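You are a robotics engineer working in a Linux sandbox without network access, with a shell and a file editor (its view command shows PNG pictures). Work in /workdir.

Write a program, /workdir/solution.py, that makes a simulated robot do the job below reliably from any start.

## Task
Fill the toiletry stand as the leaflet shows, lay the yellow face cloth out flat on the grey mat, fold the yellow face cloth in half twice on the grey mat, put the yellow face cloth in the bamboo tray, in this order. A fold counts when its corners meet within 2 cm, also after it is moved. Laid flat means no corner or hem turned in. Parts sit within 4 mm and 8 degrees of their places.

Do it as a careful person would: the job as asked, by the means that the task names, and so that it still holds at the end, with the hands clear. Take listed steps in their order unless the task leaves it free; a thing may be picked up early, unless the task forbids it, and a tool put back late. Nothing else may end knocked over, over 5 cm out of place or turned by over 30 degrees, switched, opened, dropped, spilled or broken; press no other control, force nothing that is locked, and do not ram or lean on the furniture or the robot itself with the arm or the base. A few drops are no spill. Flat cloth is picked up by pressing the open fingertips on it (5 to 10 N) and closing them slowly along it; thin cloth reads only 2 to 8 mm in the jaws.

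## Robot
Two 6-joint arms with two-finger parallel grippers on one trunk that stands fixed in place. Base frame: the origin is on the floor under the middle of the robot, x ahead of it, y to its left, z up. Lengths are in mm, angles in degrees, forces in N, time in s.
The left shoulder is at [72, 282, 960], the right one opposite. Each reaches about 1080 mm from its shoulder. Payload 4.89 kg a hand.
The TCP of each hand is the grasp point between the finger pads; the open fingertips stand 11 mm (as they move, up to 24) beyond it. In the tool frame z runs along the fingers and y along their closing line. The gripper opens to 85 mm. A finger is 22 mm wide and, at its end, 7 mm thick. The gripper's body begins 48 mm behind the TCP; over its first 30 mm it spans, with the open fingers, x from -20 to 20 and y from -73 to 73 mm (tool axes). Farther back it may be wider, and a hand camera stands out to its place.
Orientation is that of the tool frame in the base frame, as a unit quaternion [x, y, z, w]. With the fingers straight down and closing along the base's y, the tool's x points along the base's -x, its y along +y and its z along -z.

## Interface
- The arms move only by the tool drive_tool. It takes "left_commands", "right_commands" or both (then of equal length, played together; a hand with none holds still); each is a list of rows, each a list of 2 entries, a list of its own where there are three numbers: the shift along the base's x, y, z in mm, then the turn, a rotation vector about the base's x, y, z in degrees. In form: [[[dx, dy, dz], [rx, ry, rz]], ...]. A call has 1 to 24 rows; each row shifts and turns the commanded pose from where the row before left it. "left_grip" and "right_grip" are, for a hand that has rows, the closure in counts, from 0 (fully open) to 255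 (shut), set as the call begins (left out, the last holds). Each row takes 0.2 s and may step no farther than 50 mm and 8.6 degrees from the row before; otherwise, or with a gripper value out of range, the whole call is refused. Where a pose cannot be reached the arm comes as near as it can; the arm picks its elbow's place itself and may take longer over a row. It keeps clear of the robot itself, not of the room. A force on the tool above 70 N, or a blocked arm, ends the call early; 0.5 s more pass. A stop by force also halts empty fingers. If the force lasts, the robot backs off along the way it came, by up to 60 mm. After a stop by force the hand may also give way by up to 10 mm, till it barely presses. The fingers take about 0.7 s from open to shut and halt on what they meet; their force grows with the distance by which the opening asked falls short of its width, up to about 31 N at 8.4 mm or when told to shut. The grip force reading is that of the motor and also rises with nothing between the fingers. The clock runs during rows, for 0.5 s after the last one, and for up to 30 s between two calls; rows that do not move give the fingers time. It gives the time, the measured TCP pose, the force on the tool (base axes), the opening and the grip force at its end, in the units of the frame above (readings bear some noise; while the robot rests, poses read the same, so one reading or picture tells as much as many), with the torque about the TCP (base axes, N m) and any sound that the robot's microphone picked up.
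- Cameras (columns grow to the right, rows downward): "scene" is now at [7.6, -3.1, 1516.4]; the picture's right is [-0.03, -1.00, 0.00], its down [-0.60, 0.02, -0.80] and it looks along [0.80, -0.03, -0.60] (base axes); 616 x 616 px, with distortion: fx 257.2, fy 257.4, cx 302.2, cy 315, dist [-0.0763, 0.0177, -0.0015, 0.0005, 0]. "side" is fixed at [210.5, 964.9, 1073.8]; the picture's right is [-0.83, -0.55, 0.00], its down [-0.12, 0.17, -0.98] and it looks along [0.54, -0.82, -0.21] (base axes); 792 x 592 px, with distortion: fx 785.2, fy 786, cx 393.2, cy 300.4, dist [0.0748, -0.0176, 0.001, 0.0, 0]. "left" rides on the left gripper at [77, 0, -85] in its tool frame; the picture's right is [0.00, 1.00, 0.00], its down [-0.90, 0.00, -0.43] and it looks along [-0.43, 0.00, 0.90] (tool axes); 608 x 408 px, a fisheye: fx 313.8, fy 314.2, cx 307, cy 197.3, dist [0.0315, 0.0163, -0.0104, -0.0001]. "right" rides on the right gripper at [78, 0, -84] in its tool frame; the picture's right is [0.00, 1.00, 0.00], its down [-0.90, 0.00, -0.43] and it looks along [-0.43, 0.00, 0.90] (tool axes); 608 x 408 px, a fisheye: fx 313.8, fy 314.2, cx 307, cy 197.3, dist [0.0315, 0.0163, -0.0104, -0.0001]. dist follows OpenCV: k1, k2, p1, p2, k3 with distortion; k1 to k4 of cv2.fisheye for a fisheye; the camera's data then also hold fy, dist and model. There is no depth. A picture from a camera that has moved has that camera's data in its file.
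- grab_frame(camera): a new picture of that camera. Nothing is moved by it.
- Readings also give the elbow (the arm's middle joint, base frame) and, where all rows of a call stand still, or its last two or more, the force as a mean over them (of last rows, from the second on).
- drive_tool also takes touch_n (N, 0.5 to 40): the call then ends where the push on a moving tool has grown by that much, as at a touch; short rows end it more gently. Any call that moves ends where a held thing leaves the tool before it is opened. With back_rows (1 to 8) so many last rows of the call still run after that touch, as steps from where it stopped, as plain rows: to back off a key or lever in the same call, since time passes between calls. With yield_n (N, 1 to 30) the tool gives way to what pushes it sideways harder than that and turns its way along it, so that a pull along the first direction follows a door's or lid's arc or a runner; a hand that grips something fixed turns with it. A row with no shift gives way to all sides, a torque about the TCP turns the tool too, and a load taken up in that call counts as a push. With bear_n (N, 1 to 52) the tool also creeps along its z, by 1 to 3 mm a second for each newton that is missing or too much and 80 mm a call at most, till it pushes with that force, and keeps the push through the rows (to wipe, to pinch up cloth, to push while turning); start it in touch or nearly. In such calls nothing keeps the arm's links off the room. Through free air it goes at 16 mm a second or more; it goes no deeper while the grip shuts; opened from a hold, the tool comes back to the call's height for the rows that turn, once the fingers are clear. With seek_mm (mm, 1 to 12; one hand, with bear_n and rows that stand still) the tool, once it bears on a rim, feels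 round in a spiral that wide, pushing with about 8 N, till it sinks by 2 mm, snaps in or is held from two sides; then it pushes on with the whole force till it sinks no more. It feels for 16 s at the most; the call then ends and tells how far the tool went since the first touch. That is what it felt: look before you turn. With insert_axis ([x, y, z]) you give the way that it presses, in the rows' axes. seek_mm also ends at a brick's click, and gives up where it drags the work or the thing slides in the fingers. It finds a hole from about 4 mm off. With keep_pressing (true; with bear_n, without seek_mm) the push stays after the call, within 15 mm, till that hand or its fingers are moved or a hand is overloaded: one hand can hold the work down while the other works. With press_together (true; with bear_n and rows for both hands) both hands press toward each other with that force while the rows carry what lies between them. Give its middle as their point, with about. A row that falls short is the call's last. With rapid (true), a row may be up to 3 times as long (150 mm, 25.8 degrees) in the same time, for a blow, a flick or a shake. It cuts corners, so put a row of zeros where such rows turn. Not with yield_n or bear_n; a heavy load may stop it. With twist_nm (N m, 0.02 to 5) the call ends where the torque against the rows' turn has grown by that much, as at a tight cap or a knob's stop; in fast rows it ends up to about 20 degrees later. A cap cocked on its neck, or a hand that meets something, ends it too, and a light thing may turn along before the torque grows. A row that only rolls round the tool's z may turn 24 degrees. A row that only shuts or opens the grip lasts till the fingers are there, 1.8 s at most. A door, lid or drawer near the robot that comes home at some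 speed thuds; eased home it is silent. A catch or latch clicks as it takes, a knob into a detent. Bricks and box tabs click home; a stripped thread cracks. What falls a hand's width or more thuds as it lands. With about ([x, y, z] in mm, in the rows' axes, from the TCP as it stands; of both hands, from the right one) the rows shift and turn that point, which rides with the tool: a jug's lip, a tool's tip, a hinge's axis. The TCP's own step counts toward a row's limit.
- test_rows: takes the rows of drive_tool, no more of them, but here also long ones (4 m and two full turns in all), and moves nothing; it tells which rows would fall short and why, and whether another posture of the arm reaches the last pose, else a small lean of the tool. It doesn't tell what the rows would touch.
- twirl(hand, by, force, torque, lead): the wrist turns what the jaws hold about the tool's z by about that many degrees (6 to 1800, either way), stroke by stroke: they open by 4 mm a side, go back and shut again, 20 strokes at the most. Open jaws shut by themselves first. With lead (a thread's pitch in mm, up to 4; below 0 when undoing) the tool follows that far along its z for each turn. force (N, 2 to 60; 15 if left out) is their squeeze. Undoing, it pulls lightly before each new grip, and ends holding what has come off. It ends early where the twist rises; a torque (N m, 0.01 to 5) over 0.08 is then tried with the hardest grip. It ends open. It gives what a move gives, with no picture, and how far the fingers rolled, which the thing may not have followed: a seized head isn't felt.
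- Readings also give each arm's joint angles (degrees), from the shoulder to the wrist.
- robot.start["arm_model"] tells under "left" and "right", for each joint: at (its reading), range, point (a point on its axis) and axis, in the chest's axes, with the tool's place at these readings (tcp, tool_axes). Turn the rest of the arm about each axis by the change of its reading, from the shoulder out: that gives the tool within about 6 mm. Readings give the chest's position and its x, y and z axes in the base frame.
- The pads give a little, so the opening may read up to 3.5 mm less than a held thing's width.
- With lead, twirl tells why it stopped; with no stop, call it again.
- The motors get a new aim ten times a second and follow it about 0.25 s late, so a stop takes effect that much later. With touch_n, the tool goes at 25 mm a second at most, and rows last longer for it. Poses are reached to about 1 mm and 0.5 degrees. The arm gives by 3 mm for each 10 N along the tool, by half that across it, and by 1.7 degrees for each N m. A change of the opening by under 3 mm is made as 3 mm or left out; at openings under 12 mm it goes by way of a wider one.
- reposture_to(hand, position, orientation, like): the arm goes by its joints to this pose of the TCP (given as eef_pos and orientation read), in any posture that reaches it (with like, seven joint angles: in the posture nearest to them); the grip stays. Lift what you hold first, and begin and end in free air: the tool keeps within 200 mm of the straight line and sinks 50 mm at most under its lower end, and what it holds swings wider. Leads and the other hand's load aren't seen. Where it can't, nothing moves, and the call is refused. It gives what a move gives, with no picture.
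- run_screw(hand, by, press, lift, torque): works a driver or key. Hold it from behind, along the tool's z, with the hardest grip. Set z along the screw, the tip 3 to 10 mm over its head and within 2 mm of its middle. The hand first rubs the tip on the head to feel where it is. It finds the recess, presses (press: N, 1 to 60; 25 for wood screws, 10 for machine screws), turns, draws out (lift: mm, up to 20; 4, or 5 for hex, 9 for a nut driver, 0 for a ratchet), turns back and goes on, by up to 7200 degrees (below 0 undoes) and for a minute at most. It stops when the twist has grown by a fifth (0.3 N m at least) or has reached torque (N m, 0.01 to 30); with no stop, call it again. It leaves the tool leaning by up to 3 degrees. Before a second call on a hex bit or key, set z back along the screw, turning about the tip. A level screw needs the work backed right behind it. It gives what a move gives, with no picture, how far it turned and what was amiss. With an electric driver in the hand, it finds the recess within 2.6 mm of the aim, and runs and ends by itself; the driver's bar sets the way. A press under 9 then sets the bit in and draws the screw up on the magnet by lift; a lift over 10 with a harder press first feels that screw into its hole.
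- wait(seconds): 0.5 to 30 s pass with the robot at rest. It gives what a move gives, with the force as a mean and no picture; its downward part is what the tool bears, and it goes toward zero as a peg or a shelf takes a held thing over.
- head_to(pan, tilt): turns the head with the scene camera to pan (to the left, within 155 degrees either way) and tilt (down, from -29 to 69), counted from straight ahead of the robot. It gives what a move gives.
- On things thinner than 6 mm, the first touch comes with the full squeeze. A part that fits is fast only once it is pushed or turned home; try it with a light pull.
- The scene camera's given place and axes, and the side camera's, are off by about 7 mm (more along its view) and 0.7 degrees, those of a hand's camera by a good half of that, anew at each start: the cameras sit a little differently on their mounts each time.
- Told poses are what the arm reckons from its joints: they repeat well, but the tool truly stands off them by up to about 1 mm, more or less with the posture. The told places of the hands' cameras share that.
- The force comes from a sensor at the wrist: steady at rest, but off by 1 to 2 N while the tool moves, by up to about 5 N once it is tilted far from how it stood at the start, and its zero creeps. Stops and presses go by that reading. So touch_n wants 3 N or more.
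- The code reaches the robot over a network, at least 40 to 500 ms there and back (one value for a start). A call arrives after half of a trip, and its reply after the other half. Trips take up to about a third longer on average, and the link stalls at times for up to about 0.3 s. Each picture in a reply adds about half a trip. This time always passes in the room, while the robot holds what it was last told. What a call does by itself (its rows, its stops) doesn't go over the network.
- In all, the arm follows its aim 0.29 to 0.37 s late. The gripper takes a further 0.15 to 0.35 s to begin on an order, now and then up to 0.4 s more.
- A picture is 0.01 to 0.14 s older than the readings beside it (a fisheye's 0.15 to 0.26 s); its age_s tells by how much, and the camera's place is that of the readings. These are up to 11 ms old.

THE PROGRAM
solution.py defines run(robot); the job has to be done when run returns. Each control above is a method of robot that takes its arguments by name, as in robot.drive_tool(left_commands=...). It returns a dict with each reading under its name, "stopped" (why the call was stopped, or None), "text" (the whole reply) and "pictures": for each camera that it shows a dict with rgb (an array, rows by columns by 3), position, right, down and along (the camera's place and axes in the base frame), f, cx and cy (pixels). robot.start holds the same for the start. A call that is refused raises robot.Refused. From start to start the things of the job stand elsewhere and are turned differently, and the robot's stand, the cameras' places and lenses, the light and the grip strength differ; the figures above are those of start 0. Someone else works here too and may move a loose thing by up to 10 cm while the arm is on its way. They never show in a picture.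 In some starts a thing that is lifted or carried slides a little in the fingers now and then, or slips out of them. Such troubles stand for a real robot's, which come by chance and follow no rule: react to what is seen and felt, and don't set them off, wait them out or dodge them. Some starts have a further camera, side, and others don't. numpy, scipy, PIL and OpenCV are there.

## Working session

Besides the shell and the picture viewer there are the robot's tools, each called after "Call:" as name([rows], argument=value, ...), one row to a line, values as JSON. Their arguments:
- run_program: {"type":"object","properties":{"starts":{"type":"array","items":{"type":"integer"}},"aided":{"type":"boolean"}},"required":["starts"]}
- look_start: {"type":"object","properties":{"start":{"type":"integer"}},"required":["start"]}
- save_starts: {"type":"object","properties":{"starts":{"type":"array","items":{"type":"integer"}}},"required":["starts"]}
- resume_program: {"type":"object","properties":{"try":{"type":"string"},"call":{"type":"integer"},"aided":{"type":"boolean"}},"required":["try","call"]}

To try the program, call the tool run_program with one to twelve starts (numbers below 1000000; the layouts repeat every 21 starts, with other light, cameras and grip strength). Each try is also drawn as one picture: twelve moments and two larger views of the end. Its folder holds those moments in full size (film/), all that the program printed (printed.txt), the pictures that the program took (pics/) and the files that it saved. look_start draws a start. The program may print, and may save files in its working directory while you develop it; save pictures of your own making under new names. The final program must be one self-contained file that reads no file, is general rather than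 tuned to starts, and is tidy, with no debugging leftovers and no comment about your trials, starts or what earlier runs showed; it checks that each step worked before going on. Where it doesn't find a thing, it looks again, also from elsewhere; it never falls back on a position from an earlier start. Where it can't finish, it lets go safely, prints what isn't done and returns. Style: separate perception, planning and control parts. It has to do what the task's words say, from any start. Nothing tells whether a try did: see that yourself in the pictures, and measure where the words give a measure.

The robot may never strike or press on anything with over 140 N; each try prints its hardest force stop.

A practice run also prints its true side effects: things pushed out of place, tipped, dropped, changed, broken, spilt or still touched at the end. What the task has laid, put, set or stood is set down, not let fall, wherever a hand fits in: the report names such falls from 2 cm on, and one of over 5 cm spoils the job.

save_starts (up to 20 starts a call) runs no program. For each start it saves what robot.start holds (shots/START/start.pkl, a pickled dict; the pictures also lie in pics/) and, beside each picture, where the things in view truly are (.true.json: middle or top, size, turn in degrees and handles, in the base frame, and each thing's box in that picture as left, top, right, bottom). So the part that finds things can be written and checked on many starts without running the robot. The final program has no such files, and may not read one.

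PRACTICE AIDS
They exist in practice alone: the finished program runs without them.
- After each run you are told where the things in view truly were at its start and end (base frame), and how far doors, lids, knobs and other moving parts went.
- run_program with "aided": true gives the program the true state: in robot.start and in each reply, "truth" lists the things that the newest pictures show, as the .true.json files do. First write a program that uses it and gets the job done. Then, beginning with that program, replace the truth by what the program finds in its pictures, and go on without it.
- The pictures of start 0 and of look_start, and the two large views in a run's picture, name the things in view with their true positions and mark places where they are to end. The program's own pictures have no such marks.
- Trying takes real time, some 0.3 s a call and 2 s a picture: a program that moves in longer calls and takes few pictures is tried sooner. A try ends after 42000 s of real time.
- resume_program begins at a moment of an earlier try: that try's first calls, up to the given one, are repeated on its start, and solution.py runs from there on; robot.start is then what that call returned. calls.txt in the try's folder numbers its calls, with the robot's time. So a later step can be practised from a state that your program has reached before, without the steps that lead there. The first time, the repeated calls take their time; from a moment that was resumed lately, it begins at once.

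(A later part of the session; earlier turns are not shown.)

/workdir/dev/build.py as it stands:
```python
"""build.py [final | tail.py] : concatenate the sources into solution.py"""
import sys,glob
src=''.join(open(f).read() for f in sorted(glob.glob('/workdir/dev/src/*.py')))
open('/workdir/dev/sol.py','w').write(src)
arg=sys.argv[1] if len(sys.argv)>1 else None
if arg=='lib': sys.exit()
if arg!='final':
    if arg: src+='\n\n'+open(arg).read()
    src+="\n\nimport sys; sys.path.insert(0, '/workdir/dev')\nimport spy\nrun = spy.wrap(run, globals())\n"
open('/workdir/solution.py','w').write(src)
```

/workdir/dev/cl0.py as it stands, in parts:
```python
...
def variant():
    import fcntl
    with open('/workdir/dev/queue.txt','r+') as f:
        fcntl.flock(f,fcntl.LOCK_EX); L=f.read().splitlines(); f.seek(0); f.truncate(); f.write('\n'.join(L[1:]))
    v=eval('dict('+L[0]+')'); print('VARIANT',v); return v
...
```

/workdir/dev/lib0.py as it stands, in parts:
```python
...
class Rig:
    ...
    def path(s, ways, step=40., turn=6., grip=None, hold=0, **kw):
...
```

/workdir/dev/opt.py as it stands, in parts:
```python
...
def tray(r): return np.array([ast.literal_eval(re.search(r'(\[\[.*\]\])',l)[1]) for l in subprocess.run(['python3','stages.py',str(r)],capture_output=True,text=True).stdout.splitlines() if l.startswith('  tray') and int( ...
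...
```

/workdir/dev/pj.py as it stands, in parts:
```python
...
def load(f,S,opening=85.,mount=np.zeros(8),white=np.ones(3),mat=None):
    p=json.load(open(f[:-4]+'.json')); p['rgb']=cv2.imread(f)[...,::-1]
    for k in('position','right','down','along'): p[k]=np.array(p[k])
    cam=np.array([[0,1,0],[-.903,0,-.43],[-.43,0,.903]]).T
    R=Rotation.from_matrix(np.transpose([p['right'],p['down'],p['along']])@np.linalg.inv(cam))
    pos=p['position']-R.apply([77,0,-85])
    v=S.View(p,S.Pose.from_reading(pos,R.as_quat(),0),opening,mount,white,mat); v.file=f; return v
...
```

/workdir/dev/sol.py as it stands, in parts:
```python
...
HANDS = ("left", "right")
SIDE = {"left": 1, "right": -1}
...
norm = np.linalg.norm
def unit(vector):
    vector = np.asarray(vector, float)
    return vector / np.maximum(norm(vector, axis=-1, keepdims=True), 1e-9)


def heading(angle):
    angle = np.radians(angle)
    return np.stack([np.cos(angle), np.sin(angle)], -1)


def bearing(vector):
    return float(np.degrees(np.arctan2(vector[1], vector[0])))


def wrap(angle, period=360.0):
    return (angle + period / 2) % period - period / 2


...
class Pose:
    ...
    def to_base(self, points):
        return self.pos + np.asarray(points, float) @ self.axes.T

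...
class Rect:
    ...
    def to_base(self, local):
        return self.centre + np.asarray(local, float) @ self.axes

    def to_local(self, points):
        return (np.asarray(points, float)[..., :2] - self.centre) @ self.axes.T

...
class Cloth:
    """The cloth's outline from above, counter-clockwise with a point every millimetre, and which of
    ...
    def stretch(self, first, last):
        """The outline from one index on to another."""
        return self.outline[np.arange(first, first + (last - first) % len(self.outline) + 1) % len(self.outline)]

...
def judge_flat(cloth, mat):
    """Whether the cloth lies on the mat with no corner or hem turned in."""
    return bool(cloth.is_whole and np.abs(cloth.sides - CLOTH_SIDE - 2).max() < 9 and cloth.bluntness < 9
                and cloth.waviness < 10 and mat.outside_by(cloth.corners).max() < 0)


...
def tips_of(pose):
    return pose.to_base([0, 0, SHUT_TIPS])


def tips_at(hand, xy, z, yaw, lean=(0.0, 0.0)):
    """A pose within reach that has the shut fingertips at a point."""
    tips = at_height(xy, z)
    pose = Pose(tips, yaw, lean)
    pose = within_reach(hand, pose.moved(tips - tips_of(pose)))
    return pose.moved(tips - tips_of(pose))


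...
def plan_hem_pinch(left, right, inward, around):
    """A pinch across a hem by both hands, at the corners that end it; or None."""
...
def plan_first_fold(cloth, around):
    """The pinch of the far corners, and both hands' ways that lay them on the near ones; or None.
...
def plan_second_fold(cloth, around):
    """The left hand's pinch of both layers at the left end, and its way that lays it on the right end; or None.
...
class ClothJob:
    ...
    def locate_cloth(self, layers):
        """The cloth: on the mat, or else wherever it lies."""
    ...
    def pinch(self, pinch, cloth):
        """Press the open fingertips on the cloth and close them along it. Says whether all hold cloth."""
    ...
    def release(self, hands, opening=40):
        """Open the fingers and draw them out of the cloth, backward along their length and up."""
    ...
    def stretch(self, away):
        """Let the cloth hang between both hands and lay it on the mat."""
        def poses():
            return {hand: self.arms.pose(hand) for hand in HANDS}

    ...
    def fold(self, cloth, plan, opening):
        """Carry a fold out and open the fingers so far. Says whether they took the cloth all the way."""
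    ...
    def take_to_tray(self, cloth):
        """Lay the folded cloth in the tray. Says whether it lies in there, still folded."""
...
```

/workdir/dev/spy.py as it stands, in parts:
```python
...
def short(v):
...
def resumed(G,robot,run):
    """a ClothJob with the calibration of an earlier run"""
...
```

```bash
cd /workdir/dev; cat > corr2.py <<'E'
import sys,glob,numpy as np,re,ast,os,pickle
rows=[]
for d in sorted(glob.glob('/workdir/runs/0[4-9]*')):
    if not os.path.exists(d+'/log.txt'): continue
    L=open(d+'/log.txt').read().splitlines(); c=None; cur=None; stage=None; flat=None; K=None; top=None
    if any('VARIANT' in l for l in L[:5]): continue
    for l in L:
        if l.startswith('      C'): c=np.array(eval(l[8:l.rindex(']')+1]),float); top=int(l.split()[-1])
        if '> find_cloth Cloth([' in l:
            try: K=np.array(ast.literal_eval(l[l.index('[['):l.rindex(']]')+2]),float)
            except: pass
        if '> judge_flat True' in l: flat=c
        if '> plan_second_fold' in l: cur={'d':d[14:],'flat':flat,'half':c,'halfK':K,'halftop':top}; rows.append(cur); stage='f2'
        if '> plan_push' in l: stage='push'
        if '> plan_carry' in l: stage='tray'
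        if '> plan_first_fold' in l or '> plan_corner_pair' in l: stage=None
        if '> judge_folded' in l and stage and c is not None and stage not in cur: cur[stage]=c; cur[stage+'K']=K; cur[stage+'top']=top
out=[]
for r in rows:
    if r['flat'] is None or 'f2' not in r or np.ptp(r['f2'][:,:2],axis=0).max()>25: continue
    f=r['flat'][:,:2]-r['flat'][:,:2].mean(0)
    r['o']=o=[int(np.argmax(f@s)) for s in ((-1,-1),(1,-1),(1,1),(-1,1))]
    if len(set(o))==4: out.append(r)
pickle.dump(out,open('folds.pkl','wb')); print(len(out))
from collections import defaultdict
G=defaultdict(list)
for r in out:
    if int(r['d'][:3])<48: continue
    c=r['f2'][r['o']]; G[tuple(r['o'])].append(int(c[3,2]-c[0,2]))
for k in sorted(G): print(k,len(G[k]),'%.1f'%np.mean(G[k]),sorted(G[k]))
E
python3 corr2.py
```

```text
146
(0, 1, 2, 3) 9 19.6 [13, 17, 17, 17, 18, 18, 21, 27, 28]
(0, 3, 2, 1) 13 24.6 [21, 22, 23, 23, 23, 24, 24, 24, 26, 27, 27, 28, 28]
(1, 0, 3, 2) 8 19.6 [17, 18, 18, 19, 19, 20, 21, 25]
(1, 2, 3, 0) 17 20.5 [17, 18, 18, 18, 18, 19, 20, 20, 20, 20, 20, 21, 22, 22, 24, 24, 27]
(2, 1, 0, 3) 13 23.2 [16, 19, 21, 22, 24, 24, 24, 24, 24, 24, 26, 27, 27]
(2, 3, 0, 1) 22 18.2 [9, 14, 15, 15, 16, 16, 17, 17, 17, 17, 18, 18, 19, 19, 19, 20, 20, 20, 21, 24, 24, 25]
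(3, 0, 1, 2) 11 21.4 [18, 19, 19, 21, 21, 21, 21, 22, 22, 25, 26]
(3, 2, 1, 0) 53 21.4 [17, 18, 18, 18, 18, 19, 19, 19, 19, 19, 19, 19, 20, 20, 20, 20, 20, 20, 20, 20, 21, 21, 21, 21, 21, 21, 21, 22, 22, 22, 22, 23, 23, 23, 23, 23, 23, 23, 23, 23, 23, 23, 23, 23, 23, 24, 24, 24, 24, 24, 24, 26, 26]
```

```bash
cd /workdir/dev; cat > corr3.py <<'E'
import pickle,numpy as np
R=[r for r in pickle.load(open('folds.pkl','rb')) if r['f2K'] is not None]
X=[];Y=[];seen=set()
for r in R:
    o=r['o']; f,h,c=r['flat'][o],r['half'][o],r['f2'][o]
    K=r['f2K']; H=r['halfK']; u=K[0]-K[1]+K[3]-K[2]; a=np.arctan2(u[1],u[0]); M=np.array([[np.cos(a),-np.sin(a),0],[np.sin(a),np.cos(a),0],[0,0,1]])
    d=(c-c[0])@M
    s=np.linalg.norm(K-np.roll(K,-1,0),axis=1); hs=np.linalg.norm(H-np.roll(H,-1,0),axis=1)
    F=dict(odd=o[3]%2,face=((o[1]-o[0])%4==1)*2-1,oddface=(o[3]%2)*(((o[1]-o[0])%4==1)*2-1),flatz4=f[3,2]-746,flatz1=f[0,2]-746,flatz2=f[1,2]-746,flatz3=f[2,2]-746,
      hRx=(h[1]-h[0])[0],hRy=(h[1]-h[0])[1],hRz=(h[1]-h[0])[2],hLx=(h[2]-h[3])[0],hLy=(h[2]-h[3])[1],hLz=(h[2]-h[3])[2],htop=r['halftop'],top=r['f2top'],
      x2=d[1,0],y2=d[1,1],z2=d[1,2],x3=d[2,0],y3=d[2,1],z3=d[2,2],x4=d[3,0],y4=d[3,1],x43=d[3,0]-d[2,0],y43=d[3,1]-d[2,1],sL=s[0],sN=s[1],sR=s[2],sF=s[3],hL=hs[0],hN=hs[1],hR=hs[2],hF=hs[3],
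      near=np.linalg.norm(f[0]-f[3]),left=np.linalg.norm(f[2]-f[3]),far=np.linalg.norm(f[2]-f[1]),matx=f[:,0].mean())
    X.append(list(F.values())); Y.append(d[3,2])
X=np.array(X,float);Y=np.array(Y); N=list(F); print(len(Y),Y.mean(),Y.std())
for i in np.argsort(-np.abs([np.corrcoef(X[:,i],Y)[0,1] for i in range(len(N))])): print(N[i],'r %.2f'%np.corrcoef(X[:,i],Y)[0,1],'mean %.1f sd %.1f'%(X[:,i].mean(),X[:,i].std()),end=' | ')
print()
S=[]
for k in range(8):
    best=None
    for i in range(len(N)):
        if i in S: continue
        A=np.c_[X[:,S+[i]],np.ones(len(Y))]; w=np.linalg.lstsq(A,Y,rcond=None)[0]; e=(Y-A@w).std()
        if best is None or e<best[0]: best=(e,i,w)
    S.append(best[1]); print('%.2f'%best[0],{N[j]:round(w,2) for j,w in zip(S,best[2])})
E
python3 corr3.py 2>&1 | sed 's/np.float64//g'
```

```text
146 21.04794520547945 3.2736645123566515
flatz4 r -0.53 mean 2.6 sd 4.8 | oddface r -0.51 mean 0.0 sd 0.6 | near r 0.38 mean 286.5 sd 2.0 | x3 r -0.37 mean 0.5 sd 4.6 | hLy r -0.36 mean -10.2 sd 3.8 | face r -0.35 mean -0.2 sd 1.0 | hRz r 0.33 mean 8.9 sd 3.7 | flatz2 r -0.30 mean 2.1 sd 2.9 | hRy r -0.30 mean -6.6 sd 3.6 | y2 r -0.30 mean -6.7 sd 3.8 | x43 r 0.29 mean 2.5 sd 6.8 | hLx r -0.27 mean -4.0 sd 7.0 | hLz r 0.25 mean 10.5 sd 5.2 | top r -0.20 mean 779.5 sd 3.8 | flatz3 r -0.19 mean 2.3 sd 3.0 | left r 0.18 mean 282.3 sd 4.1 | flatz1 r -0.18 mean 1.2 sd 2.4 | sL r -0.15 mean 142.5 sd 3.1 | y43 r -0.15 mean 9.4 sd 4.2 | hR r 0.15 mean 132.9 sd 20.7 | y4 r -0.14 mean 0.9 sd 4.4 | hN r 0.13 mean 228.6 sd 86.3 | hF r 0.12 mean 222.9 sd 86.0 | z2 r 0.10 mean 5.8 sd 1.6 | matx r -0.08 mean 792.1 sd 12.6 | x2 r -0.07 mean 1.2 sd 4.3 | sN r -0.07 mean 148.0 sd 4.7 | htop r -0.07 mean 763.3 sd 2.4 | sF r 0.07 mean 141.3 sd 2.9 | x4 r 0.06 mean 3.0 sd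 4.7 | hL r 0.06 mean 123.2 sd 31.4 | sR r 0.05 mean 142.4 sd 15.6 | z3 r -0.02 mean 11.0 sd 1.9 | hRx r 0.02 mean 2.1 sd 4.5 | odd r -0.01 mean 0.4 sd 0.5 | far r 0.01 mean 282.4 sd 2.4 | y3 r -0.00 mean -8.5 sd 3.7 | 
2.78 {'flatz4': (-0.36)}
2.57 {'flatz4': (-0.27), 'oddface': (-1.87)}
2.45 {'flatz4': (-0.37), 'oddface': (-1.67), 'odd': (1.82)}
2.31 {'flatz4': (-0.33), 'oddface': (-1.57), 'odd': (2.21), 'hLy': (-0.23)}
2.27 {'flatz4': (-0.32), 'oddface': (-1.31), 'odd': (2.63), 'hLy': (-0.23), 'flatz2': (-0.18)}
2.24 {'flatz4': (-0.31), 'oddface': (-1.4), 'odd': (2.86), 'hLy': (-0.24), 'flatz2': (-0.17), 'sL': (-0.13)}
2.21 {'flatz4': (-0.3), 'oddface': (-1.15), 'odd': (3.22), 'hLy': (-0.26), 'flatz2': (-0.19), 'sL': (-0.15), 'top': (-0.12)}
2.17 {'flatz4': (-0.31), 'oddface': (-1.14), 'odd': (3.58), 'hLy': (-0.29), 'flatz2': (-0.17), 'sL': (-0.22), 'top': (-0.13), 'hF': (-0.01)}
```

```bash
cd /workdir/dev; cat > corr4.py <<'E'
import pickle,numpy as np
from collections import defaultdict
R=pickle.load(open('folds.pkl','rb')); last=None; G=defaultdict(list)
for r in R:
    o=r['o']; f=(r['flat'][:,2]-746).astype(int); face='+' if (o[1]-o[0])%4==1 else '-'
    for k in range(4): G[(face,o[k],'near' if k in(0,3) else 'far')].append(f[o[k]])
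    if int(r['d'][:3])<51: continue
    if r['d']!=last: print('\n'+r['d'][:3]+r['d'][9:],end=': '); last=r['d']
    print(face+''.join(map(str,o)),','.join(map(str,f)),'z%d'%(r['f2'][o[3],2]-r['f2'][o[0],2]),end=' | ')
print()
for k in sorted(G): print(k,len(G[k]),'%.1f'%np.mean(G[k]),np.percentile(G[k],[10,50,90]))
E
python3 corr4.py
```

```text
05121: -3210 0,1,2,0 z24 | +1230 0,6,2,0 z21 | 
05122: -3210 3,3,2,0 z19 | +0123 0,4,4,1 z13 | -3210 0,2,0,0 z23 | +3012 1,9,0,0 z22 | +3012 0,4,0,0 z25 | 
05123: -3210 0,0,0,0 z20 | -2103 3,4,0,1 z21 | 
05125: -3210 1,6,6,0 z18 | 
05126: -2103 0,0,0,0 z24 | -1032 0,0,0,2 z25 | +3012 6,3,3,3 z18 | -0321 0,0,9,0 z27 | -1032 0,0,0,0 z21 | 
05127: +1230 0,0,1,11 z20 | +1230 0,2,0,5 z22 | -2103 0,0,0,0 z24 | 
05128: -3210 0,0,1,0 z21 | -3210 0,0,2,0 z24 | 
05129: -3210 0,1,0,0 z20 | -3210 0,0,0,0 z21 | +3012 0,9,13,0 z19 | -3210 2,2,0,1 z17 | +3012 1,8,1,0 z21 | 
05130: -3210 0,2,1,0 z23 | +3012 0,7,0,3 z19 | -2103 1,3,0,0 z26 | +0123 1,9,5,0 z18 | +3012 0,0,0,5 z22 | 
05131: +2301 4,13,0,8 z15 | -1032 0,0,0,0 z18 | -3210 0,0,0,0 z19 | -0321 0,9,0,0 z23 | 
05138: -3210 0,2,1,0 z21 | +2301 0,17,1,5 z17 | -1032 0,0,0,0 z20 | +0123 0,11,4,10 z17 | -3210 0,0,6,0 z23 | 
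05141: -3210 0,7,5,3 z19 | +0123 0,1,3,0 z21 | +2301 0,8,1,10 z19 | 
0521: -3210 0,2,1,0 z22 | +1230 0,0,0,5 z27 | -0321 0,0,0,1 z24 | 
05215: -3210 0,0,0,1 z23 | 
05220: -3210 0,0,0,0 z20 | -3210 0,0,2,0 z23 | +3012 0,4,2,0 z21 | 
05248: -3210 0,2,0,0 z22 | -0321 0,0,0,5 z24 | -0321 0,0,1,3 z27 | 
05249: -3210 0,0,1,0 z20 | -2103 0,3,6,7 z16 | -3210 3,0,0,2 z19 | +2301 4,11,0,9 z19 | 
05252: +2301 10,3,0,8 z20 | -2103 0,0,4,0 z24 | -3210 0,0,1,0 z21 | +0123 0,1,1,0 z27 | 
05253: -3210 0,2,0,0 z21 | +2301 0,1,2,0 z25 | -2103 0,5,1,6 z19 | -2103 0,0,1,0 z24 | 
05254: -3210 0,2,0,0 z19 | +0123 3,0,0,13 z17 | +3012 2,8,0,0 z21 | -2103 0,6,0,0 z22 | 
05255: -3210 0,1,0,0 z24 | +0123 3,1,0,1 z28 | +2301 5,0,0,0 z20 | 
05256: +1230 0,0,3,7 z24 | -0321 0,0,0,0 z28 | -0321 1,0,2,1 z26 | 
05258: -3210 0,1,0,0 z20 | +1230 0,14,0,2 z20 | -0321 4,0,0,3 z23 | 
0529: -2103 0,0,0,0 z24 | +3012 0,8,0,0 z26 | +2301 0,2,0,0 z20 | -1032 0,0,0,0 z19 | 
07057: +1230 0,2,0,0 z17 | -2103 1,0,0,0 z27 | -3210 0,0,4,0 z21 | 
07060: -3210 0,0,0,0 z23 | 
07061: -1032 0,4,3,2 z19 | -0321 0,18,0,3 z23 | 
07062: -1032 3,0,0,3 z18 | 
07064: +2301 8,14,0,7 z14 | +1230 4,5,0,4 z18 | 
07066: -3210 0,0,0,0 z23 | 
07072: -3210 0,2,0,0 z20 | 
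07075: -3210 1,2,0,0 z21 | 
07077: -3210 0,0,0,0 z22 | 
07078: +1230 3,4,6,11 z20 | 
07079: +2301 0,0,1,9 z24 | 
07080: -3210 0,3,1,0 z24 | +0123 3,1,0,13 z17 | 
07184: +2301 7,19,0,7 z17 | 
07186: -3210 0,0,0,0 z18 | +2301 0,7,5,0 z17 | 
07188: -3210 0,2,1,0 z20 | 
07189: -3210 0,0,1,0 z23 | 
07190: +2301 1,16,0,7 z9 | +1230 0,2,0,4 z22 | 
07191: -3210 0,5,1,0 z23 | 
07192: -3210 4,1,0,0 z24 | +1230 5,11,0,10 z20 | +3012 0,0,0,2 z21 | 
07194: -3210 4,1,1,0 z23 | +2301 6,7,0,8 z18 | 
07195: -3210 0,2,4,0 z23 | 
07197: -3210 0,0,0,0 z26 | 
07198: -3210 0,1,1,0 z23 | 
07199: -3210 0,1,1,0 z22 | 
0891015: -3210 0,0,0,0 z26 | 
0891028: -0321 0,12,0,1 z22 | -1032 2,1,3,0 z17 | +1230 0,6,0,0 z20 | 
0891031: +2301 2,13,4,6 z16 | 
0891045: +2301 3,15,3,7 z16 | 
0891049: -0321 4,11,3,3 z21 | -0321 0,0,0,0 z28 | +1230 0,8,0,5 z19 | -0321 0,0,5,1 z24 | 
0891055: -2103 0,1,2,0 z27 | +0123 0,7,0,12 z18 | 
0891070: -3210 0,0,0,0 z23 | 
0891073: -3210 0,0,0,0 z23 | 
0891084: +1230 3,10,0,0 z18 | -3210 0,0,0,2 z19 | -3210 0,1,3,0 z24 | +1230 7,1,0,1 z18 | 
0891098: -3210 0,8,0,0 z18 | +2301 3,0,0,11 z24 | 
0891103: +2301 13,11,0,8 z15 | +2301 0,14,0,0 z18 | +2301 0,11,0,0 z17 | +1230 0,1,0,0 z18 | 
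0891133: -3210 0,0,0,0 z18 | +1230 0,3,3,0 z24 | -3210 0,2,5,5 z19 | 
('+', 0, 'far') 33 2.8 [0.  1.  7.8]
('+', 0, 'near') 26 1.2 [0.  0.  3.5]
('+', 1, 'far') 20 4.8 [0. 4. 9.]
('+', 1, 'near') 39 6.9 [ 0.   6.  14.2]
('+', 2, 'far') 26 1.2 [0. 0. 4.]
('+', 2, 'near') 33 1.4 [0.  0.  3.8]
('+', 3, 'far') 39 4.9 [ 0.  5. 10.]
('+', 3, 'near') 20 3.1 [ 0.   0.5 12.1]
('-', 0, 'far') 21 0.5 [0. 0. 2.]
('-', 0, 'near') 66 0.4 [0.  0.  1.5]
('-', 1, 'far') 66 1.6 [0. 1. 5.]
('-', 1, 'near') 21 2.6 [ 0.  0. 11.]
('-', 2, 'far') 66 1.2 [0.  0.  4.5]
('-', 2, 'near') 21 1.0 [0. 0. 3.]
('-', 3, 'far') 21 1.3 [0. 1. 3.]
('-', 3, 'near') 66 0.4 [0. 0. 1.]
```

```bash
cd /workdir/dev; ls -lt tail_*.py | head -4; cat $(ls -t tail_*.py | head -1); for d in ../runs/089_start1015 ../runs/089_start1070 ../runs/089_start1031 ../runs/052_start15 ../runs/052_start55 ../runs/052_start48 ../runs/051_start21; do echo $d; grep -B3 -m1 "judge_flat True" $d/log.txt | cut -c1-150; done; for r in 101 102 103 104 105 106 107 108 109; do stat -c '%y' ../runs/${r}_*/log.txt; done
```

```text
-rw-r--r-- 1 agent agent 2770 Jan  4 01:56 tail_f.py
-rw-r--r-- 1 agent agent  698 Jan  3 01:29 tail_s.py
-rw-r--r-- 1 agent agent 2181 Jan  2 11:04 tail_r.py
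-rw-r--r-- 1 agent agent 3713 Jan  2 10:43 tail_z.py
P=dict(run='089_start1015',share=.35,inset=19,opening=50,squeeze=0,goal=36,lean=9,side=1,tray=0,rel=30,tests='')
ORDER=None
def truth(): return np.array(spy.CUR.truth['yellow face cloth']['own_corners'])
def report(tag,yaw=0):
    c=truth()[ORDER]; d=c-c[0]; d[:,:2]=d[:,:2]@heading(yaw+np.array([0,90])).T; D=c[:,None]-c[None]
    print('R %-7s xy %2.0f 3d %2.0f'%(tag,norm(D[...,:2],axis=2).max(),norm(D,axis=2).max()),d[1:].round().astype(int).tolist(),'z0',int(c[0,2]),'top',int(spy.CUR.truth['yellow face cloth']['top_z']))
def side(j,c=None):
    c=truth()[:,:2].mean(0) if c is None else c
    for yaw,back,h,lean,off in ((0,125,35,58,25),(90,120,70,45,-35)):
        pose=Pose(at_height(c-back*heading(yaw)+off*heading(yaw+90),j.mat.z+h),yaw,lean*heading(yaw)); pose=pose.moved(pose.pos-pose.to_base(CAMERA_PLACE))
        j.view_from('right',pose)
def plan2(cloth,around):
    far_left, near_left, near_right, far_right = cloth.corners; s=P['share']
    start, end = (1-s) * near_left + s * far_left, (1-s) * near_right + s * far_right
    way = unit(end - start); o=P['opening']
    pose = tips_at("left", start + P['inset'] * way, around.mat.z + 11, yaws_closing_along(way, 0)[0]+P.get('skew',0), P['lean'] * way)
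    arc = P.get('arc',((0.16, 30, -6), (0.2, 70, 0), (0.5, 105, 10), (0.8, 80, 24), (0.95, 45, 30), (1, 21, 30)))
    return (Pinch({"left": pose}, o, tuple(np.linspace(o,16,4)[1:]), at_height(P.get('adv',7.3*(o-16)/34) * way, 0)),
            {"left": fold_way("left", pose, end - P['goal'] * way + left_of(way), around.mat.z, arc)})
def run(robot):
    global ORDER
    P.update(spy.variant())
    j=spy.resumed(globals(),robot,P['run']); a=j.arms; m=j.mat
    cloth=j.locate_cloth(2); c=truth(); R=np.argsort(c[:,1]); r,l=R[:2],R[2:]
    ORDER=np.r_[r[np.argsort(c[r,2])],l[np.argsort(-c[l,2])]]
    def peek(c,back=130,h=35):
        pose=Pose(at_height(c-[back,0],j.mat.z+h),0,58*heading(0)); pose=pose.moved(pose.pos-pose.to_base(CAMERA_PLACE))
        def side(): a.travel({'right':pose},j.safe_height,85); a.look('right')
        side()
    if P.get('peek'): peek(c[l[0],:2]-[0,35])
    so=a.set_opening
    a.set_opening=lambda hands,opening,**k: so(hands,max(opening,P['squeeze']),**k)
    if P.get('hold'):
        rel=j.release
        def release(*x): a.state=a.robot.wait(seconds=P['hold']); rel(*x)
        j.release=release
    j.fold(cloth,plan2(cloth,j.around),P['rel']); a.set_opening=so
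    cloth=j.locate_cloth(4); report('fold2')
    if P['side']: side(j)
    exec(open('/workdir/dev/extra.py').read(),globals()); extra(j,cloth)
    if P['tray']:
        cloth=j.locate_cloth(4); j.take_to_tray(cloth); report('tray',j.tray.yaw)
        for t in P.get('after',()): stroke(j,**t)
        j.lies_in_tray(np.array([-1.,-1.]))
../runs/089_start1015
[227] locate_cloth t=442 L[ 675.2   11.  1117.8] y0 l[6 0] F[0 0 0] w84.7 g0 R[ 585.  -429.1 1041.8] y-0 l[0 0] F[0 0 0] w85.1 g0
[228] look left locate_cloth
   > find_cloth Cloth([280.7 287.2] b3.6 w4.6 whole=True [[927, 146], [648, 143], [647, -143], [930, -142]])
   > judge_flat True
../runs/089_start1070
[222] locate_cloth t=479 L[ 674.9  -88.8 1120.6] y-0 l[6 0] F[0 0 0] w85.1 g0 R[ 584.9 -528.3 1044.2] y0 l[0 0] F[0 0 0] w85.1 g0
[223] look left locate_cloth
   > find_cloth Cloth([279.6 282.7] b2.7 w5.1 whole=True [[927, 44], [646, 46], [649, -240], [928, -235]])
   > judge_flat True
../runs/089_start1031
[224] locate_cloth t=445 L[ 675.5   10.9 1118.1] y0 l[6 0] F[0 0 0] w85.2 g0 R[ 584.8 -430.8 1041.8] y-0 l[0 0] F[0 0 0] w85.2 g0
[225] look left locate_cloth
   > find_cloth Cloth([283.3 281.3] b5.2 w5.8 whole=True [[956, 140], [677, 153], [655, -131], [943, -137]])
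   > judge_flat True
../runs/052_start15
[83] locate_cloth t=184 L[ 725.2   10.5 1118.3] y0 l[6 0] F[0 0 0] w84.7 g0 R[ 634.  -430.9 1043.5] y0 l[0 0] F[0 0 0] w85.1 g0
[84] look left locate_cloth
   > find_cloth Cloth([281.3 285.5] b3.5 w5.0 whole=True [[977, 144], [696, 144], [695, -143], [977, -140]])
   > judge_flat True
../runs/052_start55
[81] locate_cloth t=200 L[ 674.5   59.4 1117.2] y0 l[6 0] F[0 0 0] w85.3 g0 R[ 583.7 -380.6 1041.1] y-0 l[0 0] F[0 0 0] w85.3 g0
[82] look left locate_cloth
   > find_cloth Cloth([281.1 286.3] b3.4 w4.8 whole=True [[927, 192], [646, 195], [645, -94], [925, -92]])
   > judge_flat True
../runs/052_start48
[82] locate_cloth t=202 L[ 674.9   10.6 1117.6] y0 l[6 0] F[0 0 0] w85.3 g0 R[ 584.8 -429.1 1041.6] y0 l[0 0] F[1 0 0] w85.3 g0
[83] look left locate_cloth
   > find_cloth Cloth([281.7 285.5] b2.9 w6.0 whole=True [[924, 143], [645, 143], [646, -145], [929, -139]])
   > judge_flat True
../runs/051_start21
[209] locate_cloth t=434 L[ 675.1   10.6 1117.8] y0 l[6 0] F[0 0 0] w85.0 g0 R[ 584.8 -430.  1042. ] y0 l[0 0] F[1 0 0] w85.0 g0
[210] look left locate_cloth
   > find_cloth Cloth([280.9 286.6] b3.6 w4.9 whole=True [[927, 144], [647, 151], [647, -135], [928, -143]])
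   > judge_flat True
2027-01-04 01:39:03.678095490 +0000
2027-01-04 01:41:01.266100450 +0000
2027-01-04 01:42:23.970103938 +0000
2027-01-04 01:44:03.390108132 +0000
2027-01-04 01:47:01.218115632 +0000
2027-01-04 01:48:13.666118688 +0000
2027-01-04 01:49:38.978122286 +0000
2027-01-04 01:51:25.198126766 +0000
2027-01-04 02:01:02.870151132 +0000
```

```bash
cd /workdir/runs; ls 108_start1015 093_start1015 099_start1015 108_start1015/pics; head -3 093_start1015/calls.txt; cat ../dev/mont.py
```

```text
093_start1015:
calls.txt
film
film.png
log.txt
pics
printed.txt
solution.py
v002_locate_cloth.pkl
v004_pinch.pkl
v017_locate_cloth.pkl
v019_side.pkl
v021_side.pkl

099_start1015:
calls.txt
film
film.png
log.txt
pics
printed.txt
solution.py
v002_locate_cloth.pkl
v004_pinch.pkl
v017_locate_cloth.pkl
v032_side.pkl
v034_side.pkl

108_start1015:
calls.txt
film
film.png
log.txt
pics
printed.txt
solution.py
v002_locate_cloth.pkl
v004_side.pkl
v007_pinch.pkl
v020_locate_cloth.pkl
v022_side.pkl
v024_side.pkl

108_start1015/pics:
288_right.json
288_right.png
290_left.json
290_left.png
292_right.json
292_right.png
295_left.json
295_left.png
309_left.json
309_left.png
311_right.json
311_right.png
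313_right.json
313_right.png
1 2.7 s drive_tool
2 7.3 s drive_tool
3 7.4 s grab_frame
import sys,cv2,numpy as np
def mont(fs,cols,scale=1.0,out='/tmp/m.png'):
    ims=[cv2.imread(f) if isinstance(f,str) else f for f in fs]
    h=max(i.shape[0] for i in ims);w=max(i.shape[1] for i in ims)
    ims=[np.pad(i,((0,h-i.shape[0]),(0,w-i.shape[1]),(0,0))) for i in ims]
    while len(ims)%cols: ims.append(ims[0]*0)
    m=np.vstack([np.hstack(ims[i:i+cols]) for i in range(0,len(ims),cols)])
    if scale!=1: m=cv2.resize(m,None,fx=scale,fy=scale,interpolation=cv2.INTER_CUBIC if scale>1 else cv2.INTER_AREA)
    cv2.imwrite(out,m)
if __name__=='__main__':
    mont(sys.argv[3:],int(sys.argv[1]),float(sys.argv[2]))
```

```bash
cd /workdir/runs; for f in $(grep -l "^R flat" */log.txt); do echo $f; grep "VARIANT\|^R " $f | cut -c1-220; done; cat ../dev/extra.py; python3 ../dev/mont.py 2 1.0 093_start1015/pics/*right.png 108_start1015/pics/292_right.png 108_start1015/pics/311_right.png; ls 093_start1015/pics/*right.png
```

```text
041_start3/log.txt
VARIANT {'steps': 'f12'}
R flat True Cloth([288.4 285.1] b4.0 w6.7 whole=True [[936, 144, 747], [649, 142, 752], [648, -143, 747], [934, -144, 750]] 1.0
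R fold1 [[-4, -7, 8], [-3, -6, 14]]
R fold2 xy 14 3d 23 [[4, -13, 9], [3, 1, 23], [0, 0, 0], [-4, -4, 7]] z 746.0 top 782.0 mid 
def smooth(j,force=3,close=4,dx=20,inset=5,o=40,pull=6,yaw=None,z=None,see=0,hold=0):
    a=j.arms; m=j.mat; z=z or m.z; yaw=yaw or 0
    top=truth()[ORDER][3]; way=heading(yaw+90)
    pose=tips_at('right',top[:2]+dx*heading(yaw)+(inset+o/2+3.5)*way,z+21,yaw)
    j.stand_aside(['left']); a.travel({'right':pose.up(40)},j.safe_height,o)
    a.go('right',pose.up(-4),step=4,touch_n=3); a.bear(['right'],force)
    ops=np.linspace(o,close,4)
    if close<o:
        for op in ops[1:]: a.go('right',a.pose('right').moved(at_height(way*(o-close)/6,0)),opening=op,settle=1,bear_n=force)
        if hold: a.set_opening(['right'],0); a.state=a.robot.wait(seconds=hold)
        report('closed',yaw); print('R w',a.opening('right'))
        for op in ops[-2::-1]: a.go('right',a.pose('right').moved(at_height(-way*(o-close)/6,0)),opening=op,settle=1,bear_n=force)
        report('opened',yaw)
    if pull: a.go('right',a.pose('right').moved(at_height(-way*pull,0)),step=2,settle=1,bear_n=force); report('pulled',yaw)
    a.go('right',a.pose('right').up(50),step=10)
    report('done',yaw)
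    if see: side(j)
def extra(j,cloth):
    for t in P['tests']: smooth(j,**t)
def stroke(j,force=4,pull=6,dx=30,inset=25,o=20,tray=1):
    a=j.arms; yaw=j.tray.yaw if tray else 0; z=j.tray.z if tray else j.mat.z+20
    top=truth()[ORDER][3]; way=heading(yaw+90)
    pose=tips_at('right',top[:2]+dx*heading(yaw)+inset*way,z,yaw-90)
    j.stand_aside(['left']); a.travel({'right':pose.up(30)},j.safe_height,o)
    a.go('right',pose.up(-4),step=4,touch_n=3); a.bear(['right'],force)
    a.go('right',a.pose('right').moved(at_height(-way*pull,0)),step=2,settle=1,bear_n=force)
    a.go('right',a.pose('right').up(50),step=10)
    report('p%d'%pull,yaw)
093_start1015/pics/287_right.png
093_start1015/pics/307_right.png
093_start1015/pics/309_right.png
```

View /tmp/m.png

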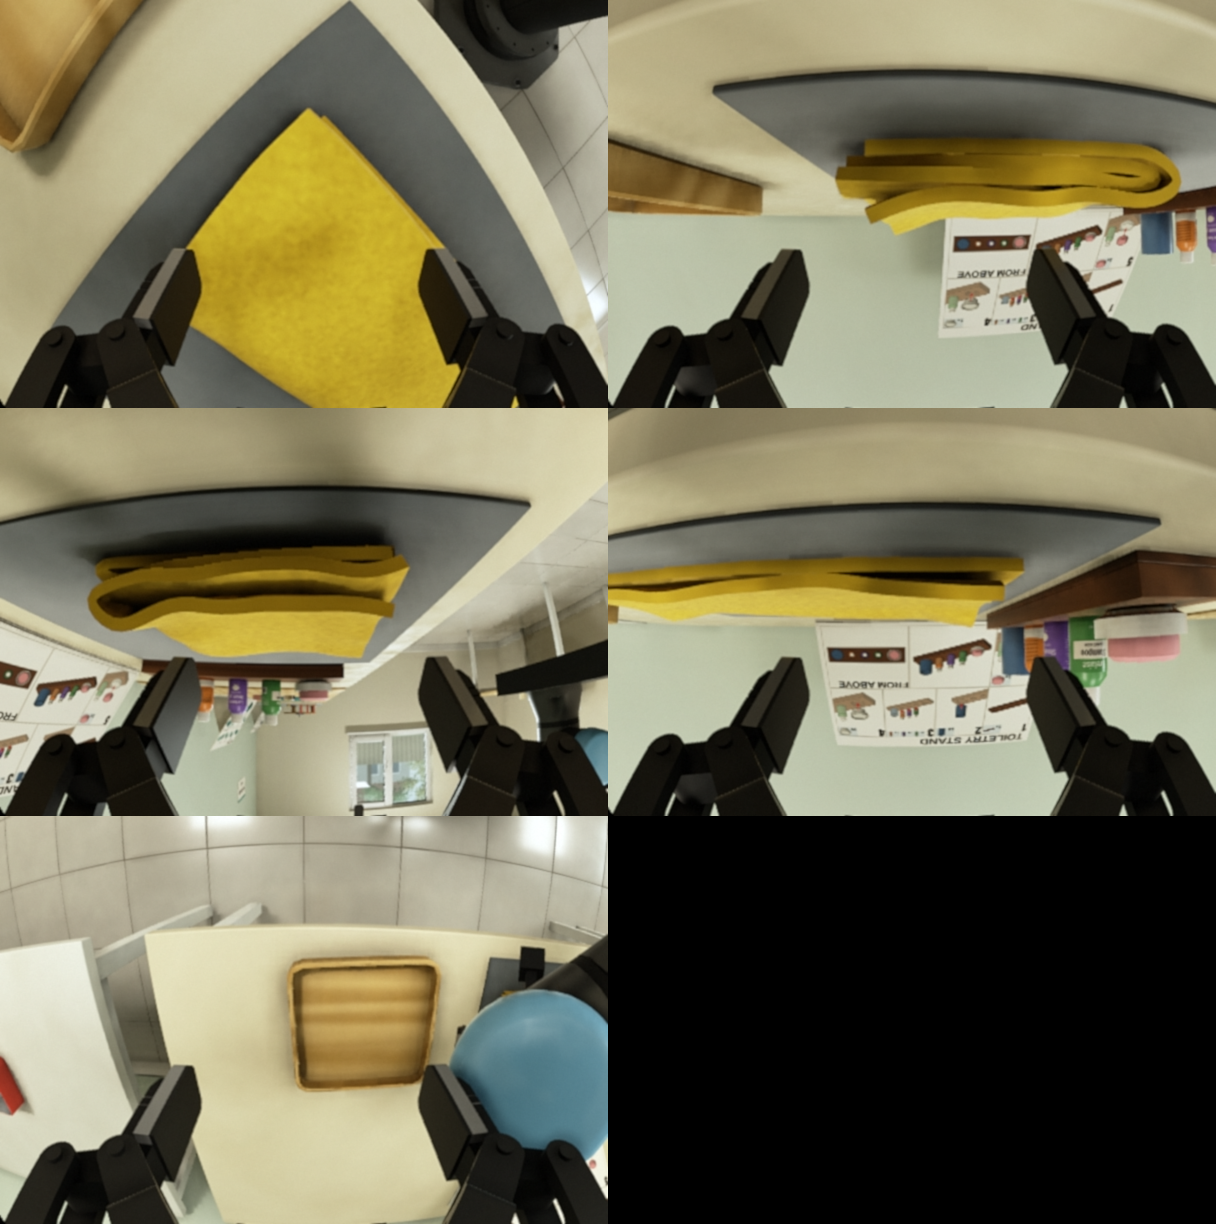

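```bash
cd /workdir/dev; python3 - <<'E'
import pickle,numpy as np
R=pickle.load(open('folds.pkl','rb'))
for odd in (0,1):
  for lo,hi in ((0,0),(1,2),(3,5),(6,9),(10,30)):
    S=[r for r in R if r['o'][3]%2==odd and lo<=r['flat'][r['o'][3],2]-746<=hi]
    def d3(c): return int(round(np.linalg.norm(c[:,None]-c,axis=2).max()))
    z=[int(r['f2'][r['o'][3],2]-r['f2'][r['o'][0],2]) for r in S]
    print('odd',odd,(lo,hi),len(S),'z %.1f'%np.mean(z) if z else '',z[:20],'3d',[d3(r['f2']) for r in S][:20],'tray',[d3(r['tray']) for r in S if 'tray' in r][:20])
E
cat > tail_g.py <<'E'
P=dict(run='089_start1015',steps='t12',relf=25)
ORDER=None
def truth(): return np.array(spy.CUR.truth['yellow face cloth']['own_corners'])
def report(tag,yaw=0):
    c=truth()[ORDER]; d=c-c[0]; d[:,:2]=d[:,:2]@heading(yaw+np.array([0,90])).T; D=c[:,None]-c[None]
    print('R %-7s xy %2.0f 3d %2.0f'%(tag,norm(D[...,:2],axis=2).max(),norm(D,axis=2).max()),d[1:].round().astype(int).tolist(),'z0',int(c[0,2]),'top',int(spy.CUR.truth['yellow face cloth']['top_z']))
def flat(j):
    global ORDER
    cloth=j.locate_cloth(1); c=truth(); f=c[:,:2]-c[:,:2].mean(0)
    ORDER=[int(np.argmax(f@s)) for s in ((-1,-1),(1,-1),(1,1),(-1,1))]
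    print('R flat',judge_flat(cloth,j.mat),spy.short(cloth)[6:32],ORDER,(c[ORDER,2]-746).astype(int).tolist(),'at',j.mat.to_local(cloth.centre).round())
    return cloth
_ps=plan_stretching
def plan_turning(poses, mat, away):
    left, right = (tips_of(poses[hand])[:2] for hand in HANDS)
    span, turn, start = norm(left - right), wrap(90 - bearing(left - right)), mat.to_local((left + right) / 2)
    def way(stations):
        return {hand: [tips_at(hand, mat.to_base([x, y]) + SIDE[hand] * span / 2 * heading(90 - turn * (1 - share)),
                               mat.z + height, np.clip(poses[hand].yaw + share * turn, -135, 135),(lean,0))
                       for x, y, height, share, lean in stations] for hand in HANDS}
    hanging = [(*start, 90, 0,0), (*(start + [20, 0]) / 2, 220, 0.5,0), (60, 0, 310, 1,0), (170, 0, 294, 1,0)]
    laying = [(170, 0, 244, 1,0), (120, 0, 224, 1,10), (-40, 0, 74, 1,30), (-85, 0, 30, 1,30), (-100, 0, 13, 1,30)]
    return way(hanging), way(laying)
def run(robot):
    global plan_stretching
    P.update(spy.variant())
    j=spy.resumed(globals(),robot,P['run']); a=j.arms; m=j.mat
    exec(open('/workdir/dev/extra_g.py').read(),globals())
    cloth=flat(j)
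    for s in P['steps']:
        if s=='t':
            FL,NL,NR,FR=cloth.corner_points; plan_stretching=plan_turning
            j.pinch(plan_hem_pinch(FL,FR,unit(NL+NR-FL-FR),j.around),cloth) and j.stretch(False); j.release(HANDS,P['relf']); cloth=flat(j); plan_stretching=_ps
        elif s=='1':
            j.fold(cloth,plan_first_fold(cloth,j.around),25); cloth=j.locate_cloth(2); c=truth()[ORDER]
            print('R half',(c[1]-c[0]).astype(int).tolist(),(c[2]-c[3]).astype(int).tolist(),(c[:,2]-746).astype(int).tolist())
        elif s=='2':
            j.fold(cloth,plan_second_fold(cloth,j.around),30); cloth=j.locate_cloth(4); report('fold2')
        elif s=='c':
            ok=j.take_to_tray(cloth); report('tray %s'%ok,j.tray.yaw)
        else: cloth=globals()['step_'+s](j,cloth)
E
touch extra_g.py; echo "steps='t12c'" > queue.txt; python3 build.py tail_g.py; grep -n "^ *228 " ../runs/089_start1015/calls.txt
```

```text
odd 0 (0, 0) 71 z 21.5 [20, 24, 21, 23, 22, 25, 20, 25, 21, 20, 22, 21, 24, 20, 21, 23, 19, 22, 18, 19] 3d [22, 24, 21, 23, 22, 25, 22, 25, 27, 20, 22, 25, 24, 22, 21, 23, 20, 23, 18, 19] tray [25, 35, 63, 103, 34, 26, 25, 26, 21, 23, 26, 23, 25, 24, 28, 20, 19, 22, 23, 23]
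odd 0 (1, 2) 5 z 19.6 [18, 17, 21, 21, 21] 3d [18, 17, 22, 21, 22] tray [21]
odd 0 (3, 5) 11 z 19.5 [19, 18, 19, 19, 18, 20, 24, 20, 23, 17, 18] 3d [20, 19, 23, 20, 19, 23, 25, 23, 25, 19, 18] tray [24, 17, 28, 24, 27, 19]
odd 0 (6, 9) 1 z 18.0 [18] 3d [19] tray [18]
odd 0 (10, 30) 1 z 19.0 [19] 3d [19] tray []
odd 1 (0, 0) 26 z 24.3 [24, 21, 24, 27, 24, 26, 18, 21, 24, 24, 27, 24, 27, 24, 22, 20, 28, 26, 23, 24] 3d [24, 21, 24, 27, 24, 27, 22, 21, 25, 25, 28, 24, 31, 25, 23, 21, 28, 29, 23, 24] tray [27, 20, 26, 26, 28, 20, 26, 25, 20, 25, 28, 27, 27, 30, 23, 29, 24, 26, 23]
odd 1 (1, 2) 5 z 21.4 [13, 21, 25, 28, 20] 3d [28, 21, 31, 30, 21] tray [28, 22, 23, 22]
odd 1 (3, 5) 1 z 20.0 [20] 3d [22] tray [23]
odd 1 (6, 9) 6 z 18.7 [23, 19, 16, 19, 17, 18] 3d [27, 19, 20, 19, 18, 19] tray [24, 24, 22, 20]
odd 1 (10, 30) 19 z 17.2 [19, 15, 17, 17, 19, 17, 23, 14, 17, 17, 9, 22, 16, 16, 21, 18, 15, 18, 17] 3d [19, 17, 18, 19, 19, 18, 30, 20, 23, 18, 26, 22, 18, 16, 22, 21, 17, 18, 17] tray [25, 20, 19, 23, 20, 19, 21, 21, 21, 20, 23, 24, 24, 22, 21]
228:228 441.8 s grab_frame
```

Call:
resume_program(try="089_start1015", call=228, aided=true)

```text
start 1015: the program ran to its end; ended at 610 s after 70 calls; force stops 0; side effects: none; picture: runs/111_start1015/film.png
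truly, at the start (base frame, mm): toiletry stand middle [804.0, 232.0, 751.0], turned -90.0 degrees; footed soap dish middle [676.0, 327.0, 756.0], turned -68.0 degrees; shampoo bottle middle [663.0, 450.0, 782.0], turned -62.0 degrees; shower gel bottle middle [953.0, 510.0, 782.0], turned 20.0 degrees; lotion bottle middle [804.0, 388.0, 782.0], turned 113.0 degrees; tooth mug middle [955.0, 427.0, 777.0], turned -175.0 degrees; round guest soap middle [981.0, 315.0, 750.0], turned 171.0 degrees; yellow face cloth middle [974.0, -349.0, 759.0], its own corners [[1036.0, -261.0, 743.0], [1017.0, -404.0, 743.0], [976.0, -454.0, 743.0], [857.0, -269.0, 748.0]], 35% lying open; grey mat top [785.0, 0.0, 743.0], turned -90.0 degrees; bamboo tray top [713.0, -356.0, 746.0], turned -87.0 degrees; bamboo tray middle [713.0, -356.0, 753.0], turned -87.0 degrees
truly, at the end (base frame, mm): toiletry stand middle [805.0, 232.0, 751.0], turned -90.0 degrees; footed soap dish middle [690.0, 232.0, 762.0], turned -47.0 degrees; shampoo bottle middle [756.0, 232.0, 788.0], turned -79.0 degrees; shower gel bottle middle [809.0, 232.0, 788.0], turned 1.0 degrees; lotion bottle middle [865.0, 232.0, 788.0], turned 102.0 degrees; tooth mug middle [926.0, 232.0, 783.0], turned -144.0 degrees; round guest soap middle [690.0, 233.0, 782.0], turned 131.0 degrees; yellow face cloth middle [715.0, -358.0, 759.0], its own corners [[644.0, -425.0, 762.0], [648.0, -421.0, 767.0], [648.0, -422.0, 749.0], [653.0, -435.0, 756.0]], 26% lying open; grey mat top [785.0, 0.0, 743.0], turned -90.0 degrees; bamboo tray top [713.0, -356.0, 746.0], turned -87.0 degrees; bamboo tray middle [713.0, -356.0, 753.0], turned -87.0 degrees
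```

```bash
cd /workdir/runs; d=$(ls -d 1[1-9]*_* | tail -1); echo $d; grep "VARIANT\|^R \|Error\|line " $d/log.txt | cut -c1-200
```

```text
111_start1015
VARIANT {'steps': 't12c'}
R flat True [280.7 287.3] b3.3 w5.3 wh [3, 2, 1, 0] [0, 0, 0, 0] at [3. 2.]
R flat True [288.6 288. ] b5.3 w4.0 wh [2, 3, 0, 1] [2, 4, 5, 11] at [ 9. -1.]
R half [3, -10, 11] [-7, -10, 3] [1, 12, 8, 5]
R fold2   xy 12 3d 20 [[2, -12, 7], [-3, -7, 13], [2, -4, 19]] z0 746 top 782
R tray True xy 15 3d 18 [[4, -13, 7], [-4, -3, 13], [0, 1, 18]] z0 749 top 778
```

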